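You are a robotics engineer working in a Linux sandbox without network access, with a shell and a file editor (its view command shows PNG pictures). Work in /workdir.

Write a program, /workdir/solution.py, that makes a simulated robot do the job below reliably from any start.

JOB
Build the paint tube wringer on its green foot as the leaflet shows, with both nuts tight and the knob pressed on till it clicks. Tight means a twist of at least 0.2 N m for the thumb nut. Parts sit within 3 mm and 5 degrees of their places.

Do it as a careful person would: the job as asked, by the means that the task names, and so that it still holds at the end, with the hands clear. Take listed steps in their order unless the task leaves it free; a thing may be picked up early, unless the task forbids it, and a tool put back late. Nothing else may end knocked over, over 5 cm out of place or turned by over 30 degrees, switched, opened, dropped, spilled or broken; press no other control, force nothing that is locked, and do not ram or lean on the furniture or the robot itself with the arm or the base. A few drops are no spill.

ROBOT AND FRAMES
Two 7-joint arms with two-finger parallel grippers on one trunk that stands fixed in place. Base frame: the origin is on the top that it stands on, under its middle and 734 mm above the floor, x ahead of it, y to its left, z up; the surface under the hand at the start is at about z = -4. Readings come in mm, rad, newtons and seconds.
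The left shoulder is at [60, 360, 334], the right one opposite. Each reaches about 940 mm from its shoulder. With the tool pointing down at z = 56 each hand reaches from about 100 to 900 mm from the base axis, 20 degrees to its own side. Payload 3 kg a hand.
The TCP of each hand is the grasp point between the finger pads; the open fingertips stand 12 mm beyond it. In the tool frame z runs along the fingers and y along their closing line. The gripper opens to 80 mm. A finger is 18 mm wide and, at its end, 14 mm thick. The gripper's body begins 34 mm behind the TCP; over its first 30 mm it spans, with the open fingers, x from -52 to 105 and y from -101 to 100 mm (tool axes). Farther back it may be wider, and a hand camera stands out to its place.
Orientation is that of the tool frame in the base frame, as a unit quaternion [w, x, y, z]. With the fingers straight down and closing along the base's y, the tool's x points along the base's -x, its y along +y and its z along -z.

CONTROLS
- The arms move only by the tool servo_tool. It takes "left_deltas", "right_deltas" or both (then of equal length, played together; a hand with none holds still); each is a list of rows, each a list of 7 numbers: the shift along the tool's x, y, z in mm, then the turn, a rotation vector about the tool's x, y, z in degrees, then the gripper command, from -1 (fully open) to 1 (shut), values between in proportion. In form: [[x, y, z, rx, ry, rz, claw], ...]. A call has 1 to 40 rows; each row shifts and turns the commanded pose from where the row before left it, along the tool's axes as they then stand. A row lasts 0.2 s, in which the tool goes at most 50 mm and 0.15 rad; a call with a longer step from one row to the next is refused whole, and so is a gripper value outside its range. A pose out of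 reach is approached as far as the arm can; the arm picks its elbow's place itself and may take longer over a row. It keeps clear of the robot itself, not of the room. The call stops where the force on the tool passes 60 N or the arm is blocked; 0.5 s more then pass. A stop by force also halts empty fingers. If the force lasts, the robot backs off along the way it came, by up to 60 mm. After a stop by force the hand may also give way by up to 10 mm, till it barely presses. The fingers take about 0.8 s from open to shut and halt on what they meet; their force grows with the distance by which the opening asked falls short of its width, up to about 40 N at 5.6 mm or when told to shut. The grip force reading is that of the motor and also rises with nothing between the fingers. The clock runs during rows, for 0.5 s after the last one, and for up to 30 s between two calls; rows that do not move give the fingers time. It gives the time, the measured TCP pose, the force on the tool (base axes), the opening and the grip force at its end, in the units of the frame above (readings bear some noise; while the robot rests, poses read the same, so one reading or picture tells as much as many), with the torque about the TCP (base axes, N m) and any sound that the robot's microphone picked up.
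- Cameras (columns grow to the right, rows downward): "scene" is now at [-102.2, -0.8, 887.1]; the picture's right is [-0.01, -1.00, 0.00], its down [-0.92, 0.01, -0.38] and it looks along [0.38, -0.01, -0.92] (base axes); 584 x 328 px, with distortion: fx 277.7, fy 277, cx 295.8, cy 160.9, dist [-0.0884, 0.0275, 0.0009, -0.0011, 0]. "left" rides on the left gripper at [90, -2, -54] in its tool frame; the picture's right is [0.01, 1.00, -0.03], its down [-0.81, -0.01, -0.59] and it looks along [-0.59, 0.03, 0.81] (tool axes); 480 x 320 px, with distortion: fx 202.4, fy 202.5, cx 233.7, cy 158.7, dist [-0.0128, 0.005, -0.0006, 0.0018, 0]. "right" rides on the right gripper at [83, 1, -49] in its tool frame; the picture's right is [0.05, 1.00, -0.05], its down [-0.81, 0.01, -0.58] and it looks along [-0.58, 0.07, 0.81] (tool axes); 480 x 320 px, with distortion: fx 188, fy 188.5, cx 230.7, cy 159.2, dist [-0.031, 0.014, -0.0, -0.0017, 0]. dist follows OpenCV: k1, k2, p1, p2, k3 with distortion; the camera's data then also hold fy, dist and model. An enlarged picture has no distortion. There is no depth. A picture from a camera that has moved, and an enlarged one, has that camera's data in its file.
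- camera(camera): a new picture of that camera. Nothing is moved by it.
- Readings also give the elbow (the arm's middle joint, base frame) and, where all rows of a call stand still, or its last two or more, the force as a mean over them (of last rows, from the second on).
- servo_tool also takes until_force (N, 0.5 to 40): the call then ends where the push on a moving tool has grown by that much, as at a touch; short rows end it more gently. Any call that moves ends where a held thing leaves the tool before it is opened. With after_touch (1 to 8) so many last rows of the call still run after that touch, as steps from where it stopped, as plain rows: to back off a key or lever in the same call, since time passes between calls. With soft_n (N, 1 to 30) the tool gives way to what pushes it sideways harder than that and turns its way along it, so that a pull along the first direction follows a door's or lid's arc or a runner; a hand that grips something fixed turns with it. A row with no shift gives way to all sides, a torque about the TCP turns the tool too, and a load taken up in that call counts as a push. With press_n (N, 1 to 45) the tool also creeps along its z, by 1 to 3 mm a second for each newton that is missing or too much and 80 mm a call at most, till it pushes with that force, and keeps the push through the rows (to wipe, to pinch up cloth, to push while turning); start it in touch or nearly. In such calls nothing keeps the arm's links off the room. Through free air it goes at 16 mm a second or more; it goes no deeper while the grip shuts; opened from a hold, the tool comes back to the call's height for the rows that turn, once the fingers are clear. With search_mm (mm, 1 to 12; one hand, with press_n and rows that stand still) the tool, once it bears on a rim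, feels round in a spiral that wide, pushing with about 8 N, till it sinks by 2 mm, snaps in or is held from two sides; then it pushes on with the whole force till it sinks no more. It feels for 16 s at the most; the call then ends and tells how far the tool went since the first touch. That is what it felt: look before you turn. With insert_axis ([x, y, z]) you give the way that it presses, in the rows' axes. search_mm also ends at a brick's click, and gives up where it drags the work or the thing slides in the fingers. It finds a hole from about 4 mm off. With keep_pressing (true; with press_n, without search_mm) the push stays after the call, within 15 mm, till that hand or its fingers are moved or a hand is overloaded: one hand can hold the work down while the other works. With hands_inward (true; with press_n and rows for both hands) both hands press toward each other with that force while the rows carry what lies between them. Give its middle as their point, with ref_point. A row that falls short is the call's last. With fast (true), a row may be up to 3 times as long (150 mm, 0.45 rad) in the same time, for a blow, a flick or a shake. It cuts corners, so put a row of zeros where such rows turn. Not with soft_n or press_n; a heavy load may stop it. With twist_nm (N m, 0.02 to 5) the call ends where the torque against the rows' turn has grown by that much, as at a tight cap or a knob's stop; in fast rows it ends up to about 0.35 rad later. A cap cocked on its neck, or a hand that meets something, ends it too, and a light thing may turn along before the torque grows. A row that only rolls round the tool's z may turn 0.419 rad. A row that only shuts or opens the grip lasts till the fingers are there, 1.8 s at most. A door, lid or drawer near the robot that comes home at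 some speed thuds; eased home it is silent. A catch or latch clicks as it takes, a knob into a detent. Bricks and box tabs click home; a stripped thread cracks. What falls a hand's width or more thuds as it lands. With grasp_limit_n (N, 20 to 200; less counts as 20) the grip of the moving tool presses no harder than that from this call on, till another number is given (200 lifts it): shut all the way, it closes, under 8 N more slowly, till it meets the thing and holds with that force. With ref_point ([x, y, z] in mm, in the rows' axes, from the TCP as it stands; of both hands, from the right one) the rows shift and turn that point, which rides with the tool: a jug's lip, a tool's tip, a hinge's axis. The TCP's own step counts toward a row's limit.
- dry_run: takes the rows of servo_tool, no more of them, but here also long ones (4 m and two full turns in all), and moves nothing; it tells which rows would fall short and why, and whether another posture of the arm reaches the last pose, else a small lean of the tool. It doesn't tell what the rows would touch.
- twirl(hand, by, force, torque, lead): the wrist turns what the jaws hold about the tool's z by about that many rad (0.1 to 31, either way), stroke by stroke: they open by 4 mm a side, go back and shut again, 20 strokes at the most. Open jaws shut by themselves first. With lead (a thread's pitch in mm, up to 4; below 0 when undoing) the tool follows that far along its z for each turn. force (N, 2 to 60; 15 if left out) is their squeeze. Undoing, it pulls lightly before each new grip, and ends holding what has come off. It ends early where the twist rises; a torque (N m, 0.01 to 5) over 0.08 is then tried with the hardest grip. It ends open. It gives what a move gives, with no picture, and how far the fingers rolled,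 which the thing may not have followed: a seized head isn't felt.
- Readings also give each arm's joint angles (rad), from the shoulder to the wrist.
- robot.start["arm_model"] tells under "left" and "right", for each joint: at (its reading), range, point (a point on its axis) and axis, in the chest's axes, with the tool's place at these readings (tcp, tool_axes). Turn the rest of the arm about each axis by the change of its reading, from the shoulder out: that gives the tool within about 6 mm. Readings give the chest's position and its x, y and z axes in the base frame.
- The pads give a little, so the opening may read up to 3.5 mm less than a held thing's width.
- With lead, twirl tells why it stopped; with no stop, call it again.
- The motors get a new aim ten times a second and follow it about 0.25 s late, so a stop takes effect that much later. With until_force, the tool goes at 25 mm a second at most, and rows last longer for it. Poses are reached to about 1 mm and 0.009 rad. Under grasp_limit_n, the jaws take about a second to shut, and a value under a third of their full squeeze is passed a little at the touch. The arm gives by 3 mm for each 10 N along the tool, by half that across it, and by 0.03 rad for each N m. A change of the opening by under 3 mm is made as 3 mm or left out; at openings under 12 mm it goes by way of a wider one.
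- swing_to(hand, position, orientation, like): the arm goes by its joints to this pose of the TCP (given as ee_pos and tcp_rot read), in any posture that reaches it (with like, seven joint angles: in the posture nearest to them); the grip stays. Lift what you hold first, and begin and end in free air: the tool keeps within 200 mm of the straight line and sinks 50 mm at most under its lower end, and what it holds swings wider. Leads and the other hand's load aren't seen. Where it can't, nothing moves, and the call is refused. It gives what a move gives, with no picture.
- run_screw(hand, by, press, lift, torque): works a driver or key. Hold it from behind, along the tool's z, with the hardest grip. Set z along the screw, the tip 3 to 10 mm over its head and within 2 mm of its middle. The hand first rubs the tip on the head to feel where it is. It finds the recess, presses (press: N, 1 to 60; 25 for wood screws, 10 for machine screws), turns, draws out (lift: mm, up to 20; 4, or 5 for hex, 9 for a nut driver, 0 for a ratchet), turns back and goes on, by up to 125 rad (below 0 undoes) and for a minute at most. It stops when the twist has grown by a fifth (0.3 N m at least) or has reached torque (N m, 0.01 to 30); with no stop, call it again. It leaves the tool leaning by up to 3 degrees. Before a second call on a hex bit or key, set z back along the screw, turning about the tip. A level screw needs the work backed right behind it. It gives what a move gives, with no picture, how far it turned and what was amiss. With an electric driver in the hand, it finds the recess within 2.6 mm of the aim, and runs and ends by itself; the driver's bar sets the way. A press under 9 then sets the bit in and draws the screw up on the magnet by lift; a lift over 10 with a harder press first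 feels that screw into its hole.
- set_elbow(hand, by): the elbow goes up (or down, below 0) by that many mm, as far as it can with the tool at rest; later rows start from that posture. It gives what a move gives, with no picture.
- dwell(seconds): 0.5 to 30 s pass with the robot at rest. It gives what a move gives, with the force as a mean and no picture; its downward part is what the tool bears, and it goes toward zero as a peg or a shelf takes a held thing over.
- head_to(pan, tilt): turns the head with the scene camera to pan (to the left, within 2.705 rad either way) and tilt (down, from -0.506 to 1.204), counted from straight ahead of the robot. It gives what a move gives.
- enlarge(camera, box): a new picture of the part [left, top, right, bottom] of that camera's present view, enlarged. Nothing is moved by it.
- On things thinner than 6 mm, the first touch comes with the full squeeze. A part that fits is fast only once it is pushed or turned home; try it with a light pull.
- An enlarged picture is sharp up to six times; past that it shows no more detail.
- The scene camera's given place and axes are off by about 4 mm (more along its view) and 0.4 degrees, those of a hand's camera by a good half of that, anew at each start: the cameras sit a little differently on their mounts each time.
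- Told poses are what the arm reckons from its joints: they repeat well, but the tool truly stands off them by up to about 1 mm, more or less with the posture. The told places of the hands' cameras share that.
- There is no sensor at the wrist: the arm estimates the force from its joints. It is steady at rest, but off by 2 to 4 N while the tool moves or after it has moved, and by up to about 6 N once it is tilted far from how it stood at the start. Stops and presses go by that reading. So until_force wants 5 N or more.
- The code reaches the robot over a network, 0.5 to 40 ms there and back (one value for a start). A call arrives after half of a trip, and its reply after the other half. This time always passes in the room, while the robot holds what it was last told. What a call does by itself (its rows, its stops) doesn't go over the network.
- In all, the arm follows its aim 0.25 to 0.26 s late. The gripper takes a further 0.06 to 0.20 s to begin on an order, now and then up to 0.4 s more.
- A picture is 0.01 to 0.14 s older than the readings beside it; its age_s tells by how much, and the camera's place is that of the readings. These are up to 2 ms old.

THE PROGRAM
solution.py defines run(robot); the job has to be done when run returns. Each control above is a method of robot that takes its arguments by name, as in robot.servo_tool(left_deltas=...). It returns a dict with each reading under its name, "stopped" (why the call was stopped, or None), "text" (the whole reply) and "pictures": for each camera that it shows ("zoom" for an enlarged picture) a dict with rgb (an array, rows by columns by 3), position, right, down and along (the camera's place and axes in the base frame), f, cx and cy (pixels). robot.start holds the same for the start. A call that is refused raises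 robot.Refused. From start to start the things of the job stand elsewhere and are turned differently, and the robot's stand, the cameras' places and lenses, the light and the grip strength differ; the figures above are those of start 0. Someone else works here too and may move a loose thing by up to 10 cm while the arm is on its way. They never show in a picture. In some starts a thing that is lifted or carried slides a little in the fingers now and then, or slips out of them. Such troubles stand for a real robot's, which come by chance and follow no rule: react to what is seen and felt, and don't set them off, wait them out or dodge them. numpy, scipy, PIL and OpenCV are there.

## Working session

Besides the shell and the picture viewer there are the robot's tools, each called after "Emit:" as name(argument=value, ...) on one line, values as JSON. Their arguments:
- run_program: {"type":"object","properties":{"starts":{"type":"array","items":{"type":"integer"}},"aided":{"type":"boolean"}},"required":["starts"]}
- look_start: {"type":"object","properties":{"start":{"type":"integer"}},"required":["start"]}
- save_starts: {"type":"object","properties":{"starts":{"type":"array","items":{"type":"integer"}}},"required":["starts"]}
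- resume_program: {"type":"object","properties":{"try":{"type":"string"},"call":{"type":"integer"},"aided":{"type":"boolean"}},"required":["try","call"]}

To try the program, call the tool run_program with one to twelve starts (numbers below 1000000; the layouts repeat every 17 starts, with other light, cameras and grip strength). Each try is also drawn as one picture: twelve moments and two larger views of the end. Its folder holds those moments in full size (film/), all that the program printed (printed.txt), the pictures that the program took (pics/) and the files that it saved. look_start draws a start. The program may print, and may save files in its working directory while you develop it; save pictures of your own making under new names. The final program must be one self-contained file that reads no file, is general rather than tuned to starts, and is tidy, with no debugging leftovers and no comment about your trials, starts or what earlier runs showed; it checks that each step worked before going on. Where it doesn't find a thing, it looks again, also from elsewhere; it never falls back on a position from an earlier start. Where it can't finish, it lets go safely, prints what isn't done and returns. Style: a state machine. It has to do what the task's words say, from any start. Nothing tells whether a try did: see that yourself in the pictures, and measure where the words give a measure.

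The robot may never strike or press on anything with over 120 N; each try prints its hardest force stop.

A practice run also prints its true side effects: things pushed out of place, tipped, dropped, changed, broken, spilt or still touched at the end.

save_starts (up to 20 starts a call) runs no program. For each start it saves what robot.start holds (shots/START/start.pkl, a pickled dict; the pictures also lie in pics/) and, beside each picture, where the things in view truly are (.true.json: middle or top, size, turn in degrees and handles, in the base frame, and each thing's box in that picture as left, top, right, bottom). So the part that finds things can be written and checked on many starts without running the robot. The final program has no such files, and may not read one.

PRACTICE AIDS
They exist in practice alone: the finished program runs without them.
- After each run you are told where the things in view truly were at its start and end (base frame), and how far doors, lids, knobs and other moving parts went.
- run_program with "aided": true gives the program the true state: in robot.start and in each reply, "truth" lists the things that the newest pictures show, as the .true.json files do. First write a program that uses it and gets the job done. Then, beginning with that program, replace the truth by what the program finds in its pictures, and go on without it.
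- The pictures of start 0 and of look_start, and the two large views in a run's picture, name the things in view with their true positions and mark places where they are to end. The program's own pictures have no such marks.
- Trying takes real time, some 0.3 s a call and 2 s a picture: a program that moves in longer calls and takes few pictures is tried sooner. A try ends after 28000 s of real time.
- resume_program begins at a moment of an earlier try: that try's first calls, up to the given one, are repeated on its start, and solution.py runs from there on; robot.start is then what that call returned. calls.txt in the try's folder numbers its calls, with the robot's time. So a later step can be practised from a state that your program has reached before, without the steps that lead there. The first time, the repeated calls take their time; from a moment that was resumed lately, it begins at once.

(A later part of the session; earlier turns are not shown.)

Emit:
run_program(starts=[68,69,72,73,74,75,76,77,78,79], aided=true)

```text
start 68: the program ran to its end; ended at 955 s after 520 calls; force stops 0; side effects: none; picture: runs/040_start68/film.png
truly, at the start (base frame, mm): brass saddle middle [399.0, -136.0, 11.0], turned -42.0 degrees; brass saddle middle [80.0, 152.0, 11.0], turned 47.0 degrees; spacer block middle [303.0, 283.0, 11.0], turned 25.0 degrees; spacer block middle [251.0, -183.0, 11.0], turned -107.0 degrees; top block middle [287.0, 101.0, 6.0], turned 166.0 degrees; top block middle [422.0, -2.0, 6.0], turned 58.0 degrees; drive roller middle [386.0, 268.0, 17.0], turned 153.0 degrees; top roller middle [449.0, 251.0, 17.0], turned -27.0 degrees; bridge plate middle [432.0, -255.0, 18.0], turned -89.0 degrees; thumb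 nut middle [127.0, -212.0, 3.0], turned -162.0 degrees; thumb nut middle [270.0, -281.0, 3.0], turned -48.0 degrees; winding knob middle [401.0, -366.0, 24.0], turned 29.0 degrees; leaflet middle [616.0, 30.0, 129.0], turned -91.0 degrees; bridge board middle [402.0, -292.0, 5.0], turned -89.0 degrees; roller board middle [419.0, 266.0, 2.0], turned -117.0 degrees
truly, at the end (base frame, mm): brass saddle middle [339.0, -38.0, 22.0], turned -95.0 degrees; top block middle [348.0, 60.0, 74.0], turned -95.0 degrees; drive roller middle [342.0, 1.0, 36.0], turned 175.0 degrees; top roller middle [343.0, 11.0, 64.0], turned 174.0 degrees; bridge plate middle [343.0, 11.0, 87.0], turned 85.0 degrees; thumb nut middle [353.0, -39.0, 98.0], turned -26.0 degrees; thumb nut middle [333.0, 61.0, 98.0], turned -135.0 degrees; winding knob middle [336.0, -65.0, 36.0], turned -5.0 degrees; steel cup middle [315.0, 528.0, 11.0], turned -86.0 degrees; steel cup middle [351.0, 643.0, 11.0], turned -60.0 degrees
1121s 520 calls; [153] DROP | [156] the spacer block slipped out of the fingers. | [327] DROP | [330] the bridge plate slipped out of the fingers. | [347] the bridge plate needs another grasp. | [434] DROP | [437] the thumb nut slipped out of the fingers. | [520] The wringer is built.

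start 69: the program ran to its end; ended at 983 s after 616 calls; force stops 0; side effects: none; picture: runs/040_start69/film.png
truly, at the start (base frame, mm): brass saddle middle [236.0, 290.0, 14.0], turned 144.0 degrees; brass saddle middle [405.0, -61.0, 14.0], turned 96.0 degrees; spacer block middle [389.0, 49.0, 14.0], turned 150.0 degrees; spacer block middle [221.0, -177.0, 14.0], turned -134.0 degrees; top block middle [219.0, 72.0, 9.0], turned -74.0 degrees; top block middle [138.0, -149.0, 9.0], turned -63.0 degrees; drive roller middle [360.0, 169.0, 20.0], turned -155.0 degrees; top roller middle [407.0, 205.0, 20.0], turned 25.0 degrees; bridge plate middle [474.0, -306.0, 22.0], turned -137.0 degrees; thumb nut middle [215.0, -293.0, 6.0], turned 154.0 degrees; winding knob middle [428.0, -416.0, 28.0], turned -166.0 degrees; leaflet middle [595.0, -51.0, 125.0], turned -84.0 degrees; bridge board middle [422.0, -352.0, 8.0], turned -85.0 degrees; roller board middle [381.0, 193.0, 3.0], turned -65.0 degrees
truly, at the end (base frame, mm): brass saddle middle [318.0, -135.0, 27.0], turned -84.0 degrees; spacer block middle [319.0, -135.0, 59.0], turned 96.0 degrees; top block middle [319.0, -135.0, 85.0], turned -84.0 degrees; drive roller middle [314.0, -92.0, 43.0], turned -174.0 degrees; top roller middle [313.0, -79.0, 74.0], turned 6.0 degrees; bridge plate middle [313.0, -80.0, 100.0], turned -84.0 degrees; thumb nut middle [335.0, -133.0, 112.0], turned 29.0 degrees; thumb nut middle [291.0, -27.0, 112.0], turned -177.0 degrees; winding knob middle [322.0, -165.0, 43.0], turned 6.0 degrees; clamp bar middle [354.0, 673.0, 12.0], turned -53.0 degrees; ledge middle [237.0, 661.0, 14.0], turned -84.0 degrees
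1069s 616 calls; [97] DROP | [100] the brass saddle slipped out of the fingers. | [162] DROP | [165] the brass saddle slipped out of the fingers. | [251] DROP | [254] the spacer block slipped out of the fingers. | [368] DROP | [371] the top block slipped out of the fingers. | [427] DROP | [430] the top block slipped out of the fingers. | [616] The wringer is built.

start 72: the program ran to its end; ended at 796 s after 503 calls; force stops 0; side effects: none; picture: runs/040_start72/film.png
truly, at the start (base frame, mm): brass saddle middle [257.0, 127.0, 8.0], turned -128.0 degrees; brass saddle middle [194.0, -19.0, 8.0], turned 144.0 degrees; spacer block middle [493.0, 444.0, 8.0], turned -73.0 degrees; spacer block middle [470.0, 124.0, 8.0], turned 144.0 degrees; top block middle [526.0, 342.0, 3.0], turned 139.0 degrees; top block middle [363.0, 6.0, 3.0], turned 78.0 degrees; drive roller middle [380.0, 272.0, 15.0], turned -10.0 degrees; top roller middle [447.0, 272.0, 15.0], turned 170.0 degrees; bridge plate middle [413.0, -130.0, 14.0], turned -87.0 degrees; thumb nut middle [108.0, -210.0, 0.0], turned 144.0 degrees; thumb nut middle [302.0, -318.0, 0.0], turned 13.0 degrees; winding knob middle [405.0, -234.0, 21.0], turned -179.0 degrees; leaflet middle [637.0, 73.0, 120.0], turned -97.0 degrees; roller board middle [415.0, 278.0, -2.0], turned -100.0 degrees; bridge board middle [406.0, -153.0, 1.0], turned -91.0 degrees; head rail middle [485.0, 599.0, -2.0], turned -34.0 degrees
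truly, at the end (base frame, mm): spacer block middle [353.0, 147.0, 51.0], turned -97.0 degrees; spacer block middle [340.0, 40.0, 51.0], turned 83.0 degrees; top block middle [340.0, 40.0, 77.0], turned 83.0 degrees; top block middle [353.0, 146.0, 77.0], turned 83.0 degrees; drive roller middle [345.0, 82.0, 35.0], turned 173.0 degrees; top roller middle [346.0, 94.0, 66.0], turned -7.0 degrees; bridge plate middle [347.0, 94.0, 91.0], turned 83.0 degrees; thumb nut middle [117.0, -6.0, 0.0], turned 148.0 degrees; thumb nut middle [356.0, 39.0, 103.0], turned -75.0 degrees; winding knob middle [407.0, -234.0, 21.0], turned -180.0 degrees; steel cup middle [321.0, 664.0, 7.0], turned -111.0 degrees
926s 503 calls; [122] the drive roller needs another grasp. | [190] DROP | [193] the spacer block slipped out of the fingers. | [333] DROP | [336] the bridge plate slipped out of the fingers. | [358] the fingers did not come round the bridge plate. | [447] DROP | [450] the thumb nut slipped out of the fingers. | [469] no hand can get at the thumb nut. | [470] no hand has room over the thumb nut. | [475] no hand can get at the thumb nut. | [476] no hand has room over the thumb nut. | [481] no hand can get at the thumb nut. | [482] no hand has room over the thumb nut. | [487] no hand can get at the thumb nut. | [488] no hand has room over the thumb nut. | [493] no hand can get at the thumb nut. | [494] no hand has room over the thumb nut. | [499] no hand can get at the thumb nut. | [500] no hand has room over the thumb nut. | [503] Not done: left thumb nut, knob

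start 73: the program ran to its end; ended at 947 s after 512 calls; force stops 0; side effects: none; picture: runs/040_start73/film.png
truly, at the start (base frame, mm): brass saddle middle [104.0, 215.0, 14.0], turned 115.0 degrees; brass saddle middle [193.0, 181.0, 14.0], turned -10.0 degrees; spacer block middle [167.0, -87.0, 14.0], turned 11.0 degrees; spacer block middle [300.0, 188.0, 14.0], turned -35.0 degrees; top block middle [413.0, -31.0, 9.0], turned -49.0 degrees; top block middle [498.0, -273.0, 9.0], turned -118.0 degrees; drive roller middle [301.0, 305.0, 21.0], turned -1.0 degrees; top roller middle [364.0, 332.0, 21.0], turned 3.0 degrees; bridge plate middle [347.0, -212.0, 21.0], turned 76.0 degrees; thumb nut middle [212.0, 50.0, 6.0], turned -1.0 degrees; thumb nut middle [99.0, -227.0, 6.0], turned 113.0 degrees; winding knob middle [324.0, -315.0, 27.0], turned 141.0 degrees; leaflet middle [574.0, 83.0, 136.0], turned -87.0 degrees; head rail middle [449.0, 599.0, 5.0], turned -28.0 degrees; steel cup middle [269.0, 584.0, 13.0], turned -129.0 degrees; steel cup middle [244.0, 678.0, 13.0], turned -131.0 degrees
truly, at the end (base frame, mm): brass saddle middle [325.0, 0.0, 26.0], turned -90.0 degrees; spacer block middle [325.0, 1.0, 55.0], turned 90.0 degrees; spacer block middle [325.0, 101.0, 55.0], turned -90.0 degrees; top block middle [325.0, 101.0, 79.0], turned -90.0 degrees; drive roller middle [325.0, 40.0, 40.0], turned 179.0 degrees; top roller middle [325.0, 50.0, 69.0], turned 180.0 degrees; bridge plate middle [325.0, 51.0, 93.0], turned 89.0 degrees; thumb nut middle [339.0, 1.0, 103.0], turned 177.0 degrees; thumb nut middle [310.0, 101.0, 103.0], turned 57.0 degrees; winding knob middle [324.0, -27.0, 40.0], turned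 -1.0 degrees; steel cup middle [269.0, 584.0, 13.0], turned -129.0 degrees; steel cup middle [244.0, 678.0, 13.0], turned -131.0 degrees
1043s 512 calls; [280] DROP | [283] the top block slipped out of the fingers. | [306] the top block has moved. | [313] the top block is not where it was. | [314] [314 484s] approach ASIDE top block [441.  -9.   6.] left cost 29.2 lean 15 | [512] The wringer is built.

start 74: the program ran to its end; ended at 1578 s after 797 calls; force stops 0; side effects: none; picture: runs/040_start74/film.png
truly, at the start (base frame, mm): brass saddle middle [156.0, 205.0, 6.0], turned -63.0 degrees; brass saddle middle [254.0, 38.0, 6.0], turned -141.0 degrees; spacer block middle [226.0, -77.0, 6.0], turned -94.0 degrees; spacer block middle [471.0, -164.0, 6.0], turned -122.0 degrees; top block middle [262.0, 343.0, 1.0], turned -76.0 degrees; drive roller middle [368.0, 191.0, 12.0], turned -175.0 degrees; top roller middle [428.0, 207.0, 12.0], turned -175.0 degrees; bridge plate middle [389.0, -250.0, 12.0], turned -105.0 degrees; thumb nut middle [365.0, -457.0, -2.0], turned -16.0 degrees; thumb nut middle [139.0, -82.0, -2.0], turned -87.0 degrees; winding knob middle [336.0, -345.0, 19.0], turned -15.0 degrees; bridge board middle [354.0, -277.0, 0.0], turned -105.0 degrees; leaflet middle [614.0, -41.0, 127.0], turned -85.0 degrees
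truly, at the end (base frame, mm): brass saddle middle [335.0, -114.0, 18.0], turned -85.0 degrees; spacer block middle [335.0, -115.0, 47.0], turned -85.0 degrees; spacer block middle [327.0, -13.0, 47.0], turned -85.0 degrees; top block middle [335.0, -115.0, 72.0], turned -85.0 degrees; drive roller middle [332.0, -74.0, 32.0], turned -176.0 degrees; top roller middle [331.0, -63.0, 61.0], turned 5.0 degrees; bridge plate middle [330.0, -65.0, 85.0], turned -85.0 degrees; thumb nut middle [312.0, -15.0, 96.0], turned 126.0 degrees; thumb nut middle [350.0, -113.0, 96.0], turned 77.0 degrees; winding knob middle [337.0, -142.0, 32.0], turned -176.0 degrees; head rail middle [355.0, 500.0, -3.0], turned 5.0 degrees
1741s 797 calls; fingers. | [147] DROP | [150] the brass saddle slipped out of the fingers. | [160] [160 383s] approach ASIDE brass saddle [262.  35.   2.] right cost 28.5 lean 14 | [283] DROP | [286] the spacer block slipped out of the fingers. | [347] the left spacer block is not fast in its place. | [409] DROP | [412] the top block slipped out of the fingers. | [421] [421 752s] approach ASIDE top block [466.  -1.  -2.] left cost 54.8 lean 15 | [483] [483 929s] approach ASIDE top block [240. 116.   1.] left cost 28.9 lean 15 | [507] [507 1000s] approach ASIDE top block [145. 152.  -1.] right cost 28.2 lean 15 | [528] [528 1058s] approach ASIDE top block [181.  -4.  -2.] right cost 26.4 lean 15 | [591] DROP | [594] the bridge plate slipped out of the fingers. | [643] DROP | [646] the thumb nut slipped out of the fingers. | [711] the fingers did not come round the thumb nut. | [797] The wringer is built.

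start 75: the program ran to its end; ended at 896 s after 510 calls; force stops 0; side effects: none; picture: runs/040_start75/film.png
truly, at the start (base frame, mm): brass saddle middle [405.0, -308.0, 10.0], turned -122.0 degrees; brass saddle middle [260.0, -405.0, 10.0], turned -78.0 degrees; spacer block middle [194.0, 43.0, 10.0], turned 35.0 degrees; spacer block middle [534.0, -469.0, 10.0], turned 168.0 degrees; top block middle [258.0, -102.0, 4.0], turned -123.0 degrees; drive roller middle [358.0, 33.0, 16.0], turned -172.0 degrees; top roller middle [414.0, 52.0, 16.0], turned -172.0 degrees; bridge plate middle [455.0, -451.0, 16.0], turned -80.0 degrees; thumb nut middle [198.0, -91.0, 1.0], turned 90.0 degrees; thumb nut middle [333.0, -341.0, 1.0], turned 112.0 degrees; winding knob middle [446.0, -567.0, 24.0], turned 10.0 degrees; leaflet middle [614.0, -153.0, 119.0], turned -87.0 degrees; roller board middle [385.0, 48.0, -1.0], turned -82.0 degrees; bridge board middle [434.0, -493.0, 3.0], turned -80.0 degrees
truly, at the end (base frame, mm): brass saddle middle [343.0, -253.0, 23.0], turned -84.0 degrees; brass saddle middle [331.0, -143.0, 23.0], turned 96.0 degrees; spacer block middle [343.0, -253.0, 55.0], turned -83.0 degrees; spacer block middle [330.0, -143.0, 55.0], turned -84.0 degrees; drive roller middle [338.0, -210.0, 38.0], turned -174.0 degrees; top roller middle [336.0, -197.0, 71.0], turned -174.0 degrees; bridge plate middle [337.0, -198.0, 97.0], turned 96.0 degrees; thumb nut middle [359.0, -251.0, 109.0], turned 45.0 degrees; thumb nut middle [315.0, -145.0, 109.0], turned -97.0 degrees; winding knob middle [346.0, -284.0, 38.0], turned 7.0 degrees; clamp bar middle [352.0, 553.0, 9.0], turned -84.0 degrees; ledge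 middle [257.0, 543.0, 10.0], turned -84.0 degrees
987s 510 calls; [199] DROP | [202] the spacer block slipped out of the fingers. | [348] DROP | [351] the bridge plate slipped out of the fingers. | [510] The wringer is built.

start 76: the program ran to its end; ended at 911 s after 495 calls; force stops 0; side effects: none; picture: runs/040_start76/film.png
truly, at the start (base frame, mm): brass saddle middle [146.0, 22.0, 12.0], turned 86.0 degrees; brass saddle middle [110.0, 130.0, 12.0], turned 143.0 degrees; spacer block middle [468.0, 67.0, 12.0], turned -144.0 degrees; spacer block middle [231.0, -141.0, 12.0], turned -138.0 degrees; top block middle [425.0, -70.0, 7.0], turned -57.0 degrees; top block middle [160.0, -214.0, 7.0], turned 116.0 degrees; drive roller middle [296.0, 177.0, 18.0], turned 149.0 degrees; top roller middle [353.0, 157.0, 18.0], turned -31.0 degrees; bridge plate middle [339.0, -304.0, 19.0], turned 118.0 degrees; thumb nut middle [328.0, -122.0, 5.0], turned -97.0 degrees; thumb nut middle [519.0, -353.0, 5.0], turned 43.0 degrees; winding knob middle [333.0, -400.0, 25.0], turned -157.0 degrees; leaflet middle [613.0, -17.0, 129.0], turned -94.0 degrees; roller board middle [327.0, 172.0, 3.0], turned -121.0 degrees; bridge board middle [317.0, -336.0, 7.0], turned -74.0 degrees
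truly, at the end (base frame, mm): brass saddle middle [326.0, -47.0, 23.0], turned 86.0 degrees; spacer block middle [333.0, 50.0, 51.0], turned 86.0 degrees; top block middle [326.0, -47.0, 75.0], turned -94.0 degrees; drive roller middle [329.0, -9.0, 37.0], turned 176.0 degrees; top roller middle [329.0, 2.0, 65.0], turned -4.0 degrees; bridge plate middle [330.0, 1.0, 88.0], turned -94.0 degrees; thumb nut middle [341.0, -48.0, 98.0], turned 52.0 degrees; thumb nut middle [319.0, 50.0, 98.0], turned -95.0 degrees; winding knob middle [324.0, -73.0, 37.0], turned 176.0 degrees; steel cup middle [341.0, 536.0, 13.0], turned -147.0 degrees; steel cup middle [350.0, 611.0, 13.0], turned -150.0 degrees
1037s 495 calls; [158] DROP | [161] the spacer block slipped out of the fingers. | [279] DROP | [282] the top block slipped out of the fingers. | [495] The wringer is built.

start 77: the program ran to its end; ended at 1248 s after 716 calls; force stops 0; side effects: none; picture: runs/040_start77/film.png
truly, at the start (base frame, mm): brass saddle middle [223.0, 143.0, 8.0], turned 134.0 degrees; brass saddle middle [446.0, 106.0, 8.0], turned 174.0 degrees; spacer block middle [408.0, 178.0, 8.0], turned 101.0 degrees; spacer block middle [297.0, 285.0, 8.0], turned -180.0 degrees; top block middle [164.0, 64.0, 3.0], turned 3.0 degrees; top block middle [333.0, -213.0, 10.0], turned -66.0 degrees; drive roller middle [425.0, 314.0, 14.0], turned 5.0 degrees; top roller middle [489.0, 332.0, 14.0], turned 5.0 degrees; bridge plate middle [430.0, -152.0, 14.0], turned -145.0 degrees; thumb nut middle [281.0, -356.0, 0.0], turned -85.0 degrees; thumb nut middle [168.0, -127.0, 0.0], turned 107.0 degrees; winding knob middle [362.0, -244.0, 21.0], turned 71.0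 degrees; leaflet middle [635.0, 49.0, 122.0], turned -94.0 degrees; roller board middle [457.0, 329.0, -2.0], turned -85.0 degrees; head rail middle [526.0, 620.0, -2.0], turned 26.0 degrees
truly, at the end (base frame, mm): brass saddle middle [350.0, 27.0, 20.0], turned 85.0 degrees; brass saddle middle [360.0, 133.0, 20.0], turned -95.0 degrees; spacer block middle [351.0, 28.0, 51.0], turned 85.0 degrees; drive roller middle [354.0, 69.0, 35.0], turned 175.0 degrees; top roller middle [355.0, 80.0, 66.0], turned 175.0 degrees; bridge plate middle [355.0, 81.0, 91.0], turned -95.0 degrees; thumb nut middle [344.0, 134.0, 102.0], turned -36.0 degrees; thumb nut middle [366.0, 26.0, 102.0], turned -133.0 degrees; winding knob middle [347.0, -2.0, 35.0], turned -5.0 degrees; steel cup middle [285.0, 632.0, 8.0], turned -67.0 degrees
1367s 716 calls; [124] the brass saddle slipped out of the fingers. | [180] DROP | [183] the brass saddle slipped out of the fingers. | [193] [193 278s] approach ASIDE spacer block [408. 179.   7.] left cost 1.8 lean 15 | [201] the spacer block is not where it was. | [202] [202 324s] approach ASIDE spacer block [401. 198.   7.] left cost 2.4 lean 15 | [333] DROP | [336] the spacer block slipped out of the fingers. | [536] the left top block is not fast in its place. | [630] the fingers did not come round the thumb nut. | [716] The wringer is built.

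start 78: the program ran to its end; ended at 1003 s after 567 calls; force stops 0; side effects: none; picture: runs/040_start78/film.png
truly, at the start (base frame, mm): brass saddle middle [441.0, 42.0, 10.0], turned 47.0 degrees; brass saddle middle [216.0, 57.0, 10.0], turned -147.0 degrees; spacer block middle [182.0, 11.0, 10.0], turned 121.0 degrees; spacer block middle [152.0, -112.0, 10.0], turned 60.0 degrees; top block middle [290.0, 302.0, 5.0], turned 38.0 degrees; top block middle [231.0, -55.0, 5.0], turned 108.0 degrees; drive roller middle [387.0, 178.0, 17.0], turned -173.0 degrees; top roller middle [443.0, 196.0, 17.0], turned 7.0 degrees; bridge plate middle [320.0, -301.0, 17.0], turned -52.0 degrees; thumb nut middle [264.0, -148.0, 2.0], turned 68.0 degrees; thumb nut middle [447.0, -24.0, 2.0], turned -26.0 degrees; winding knob middle [362.0, -402.0, 23.0], turned 61.0 degrees; roller board middle [414.0, 192.0, 1.0], turned -83.0 degrees; leaflet middle [610.0, -22.0, 119.0], turned -89.0 degrees
truly, at the end (base frame, mm): brass saddle middle [324.0, -96.0, 21.0], turned -88.0 degrees; spacer block middle [324.0, -96.0, 51.0], turned -88.0 degrees; top block middle [324.0, -96.0, 75.0], turned -88.0 degrees; drive roller middle [323.0, -57.0, 36.0], turned -178.0 degrees; top roller middle [323.0, -46.0, 65.0], turned -178.0 degrees; bridge plate middle [323.0, -46.0, 89.0], turned -88.0 degrees; thumb nut middle [306.0, 5.0, 99.0], turned -61.0 degrees; thumb nut middle [339.0, -95.0, 99.0], turned 98.0 degrees; winding knob middle [325.0, -124.0, 36.0], turned 2.0 degrees
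1090s 567 calls; [93] the brass saddle needs another grasp. | [177] DROP | [180] the spacer block slipped out of the fingers. | [247] DROP | [250] the spacer block slipped out of the fingers. | [338] DROP | [341] the top block slipped out of the fingers. | [545] the arm did not go the planned way. | [567] The wringer is built.

start 79: the program ran to its end; ended at 1056 s after 610 calls; force stops 0; side effects: none; picture: runs/040_start79/film.png
truly, at the start (base frame, mm): brass saddle middle [179.0, -41.0, 9.0], turned 152.0 degrees; brass saddle middle [395.0, -99.0, 9.0], turned 96.0 degrees; spacer block middle [200.0, 240.0, 9.0], turned 0.0 degrees; spacer block middle [170.0, -216.0, 9.0], turned -30.0 degrees; top block middle [326.0, 319.0, 4.0], turned 103.0 degrees; drive roller middle [307.0, 140.0, 15.0], turned -165.0 degrees; top roller middle [364.0, 167.0, 15.0], turned -165.0 degrees; bridge plate middle [442.0, -290.0, 14.0], turned -112.0 degrees; thumb nut middle [455.0, 23.0, 1.0], turned -132.0 degrees; thumb nut middle [460.0, -45.0, 1.0], turned -144.0 degrees; winding knob middle [369.0, -384.0, 23.0], turned -22.0 degrees; leaflet middle [622.0, 14.0, 135.0], turned -86.0 degrees; bridge board middle [400.0, -313.0, 1.0], turned -112.0 degrees
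truly, at the end (base frame, mm): brass saddle middle [353.0, -77.0, 22.0], turned -86.0 degrees; spacer block middle [353.0, -77.0, 54.0], turned -86.0 degrees; top block middle [354.0, -77.0, 81.0], turned 95.0 degrees; drive roller middle [350.0, -34.0, 38.0], turned -176.0 degrees; top roller middle [348.0, -21.0, 70.0], turned 5.0 degrees; bridge plate middle [349.0, -21.0, 97.0], turned -85.0 degrees; thumb nut middle [370.0, -76.0, 108.0], turned -23.0 degrees; thumb nut middle [328.0, 33.0, 108.0], turned -49.0 degrees; winding knob middle [355.0, -108.0, 38.0], turned -176.0 degrees; head rail middle [375.0, 542.0, -1.0], turned 5.0 degrees
1208s 610 calls; [127] DROP | [130] the brass saddle slipped out of the fingers. | [277] the left spacer block is not fast in its place. | [300] the top roller needs another grasp. | [341] DROP | [344] the top block slipped out of the fingers. | [438] DROP | [441] the bridge plate slipped out of the fingers. | [610] The wringer is built.
```

```bash
cd /workdir; cp -r src src_040; ls; wc -l src/*.py
```

```text
__pycache__
build.py
data.py
dev.py
dimfit.py
drop.py
ed.py
footba.pkl
lg.sh
lib0.py
mont.py
notes.py
offl.py
pc.py
pics
plantest.py
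rs.sh
runs
scales.pkl
shots
sighttest.py
sol.py
solution.py
src
src_030
src_032
src_036
src_037
src_040
src_old
start0
t1.py
t2.py
t3.py
t4.py
t5.py
t6.py
t7.py
t8.py
t9.py
world.py
   241 src/a_geom.py
   197 src/b_parts.py
   197 src/c_vision.py
   105 src/e_arm.py
   169 src/f_robot.py
   138 src/g_room.py
   250 src/h_sight.py
   371 src/i_plan.py
   724 src/k_job.py
    65 src/zz_dev.py
  2457 total
```

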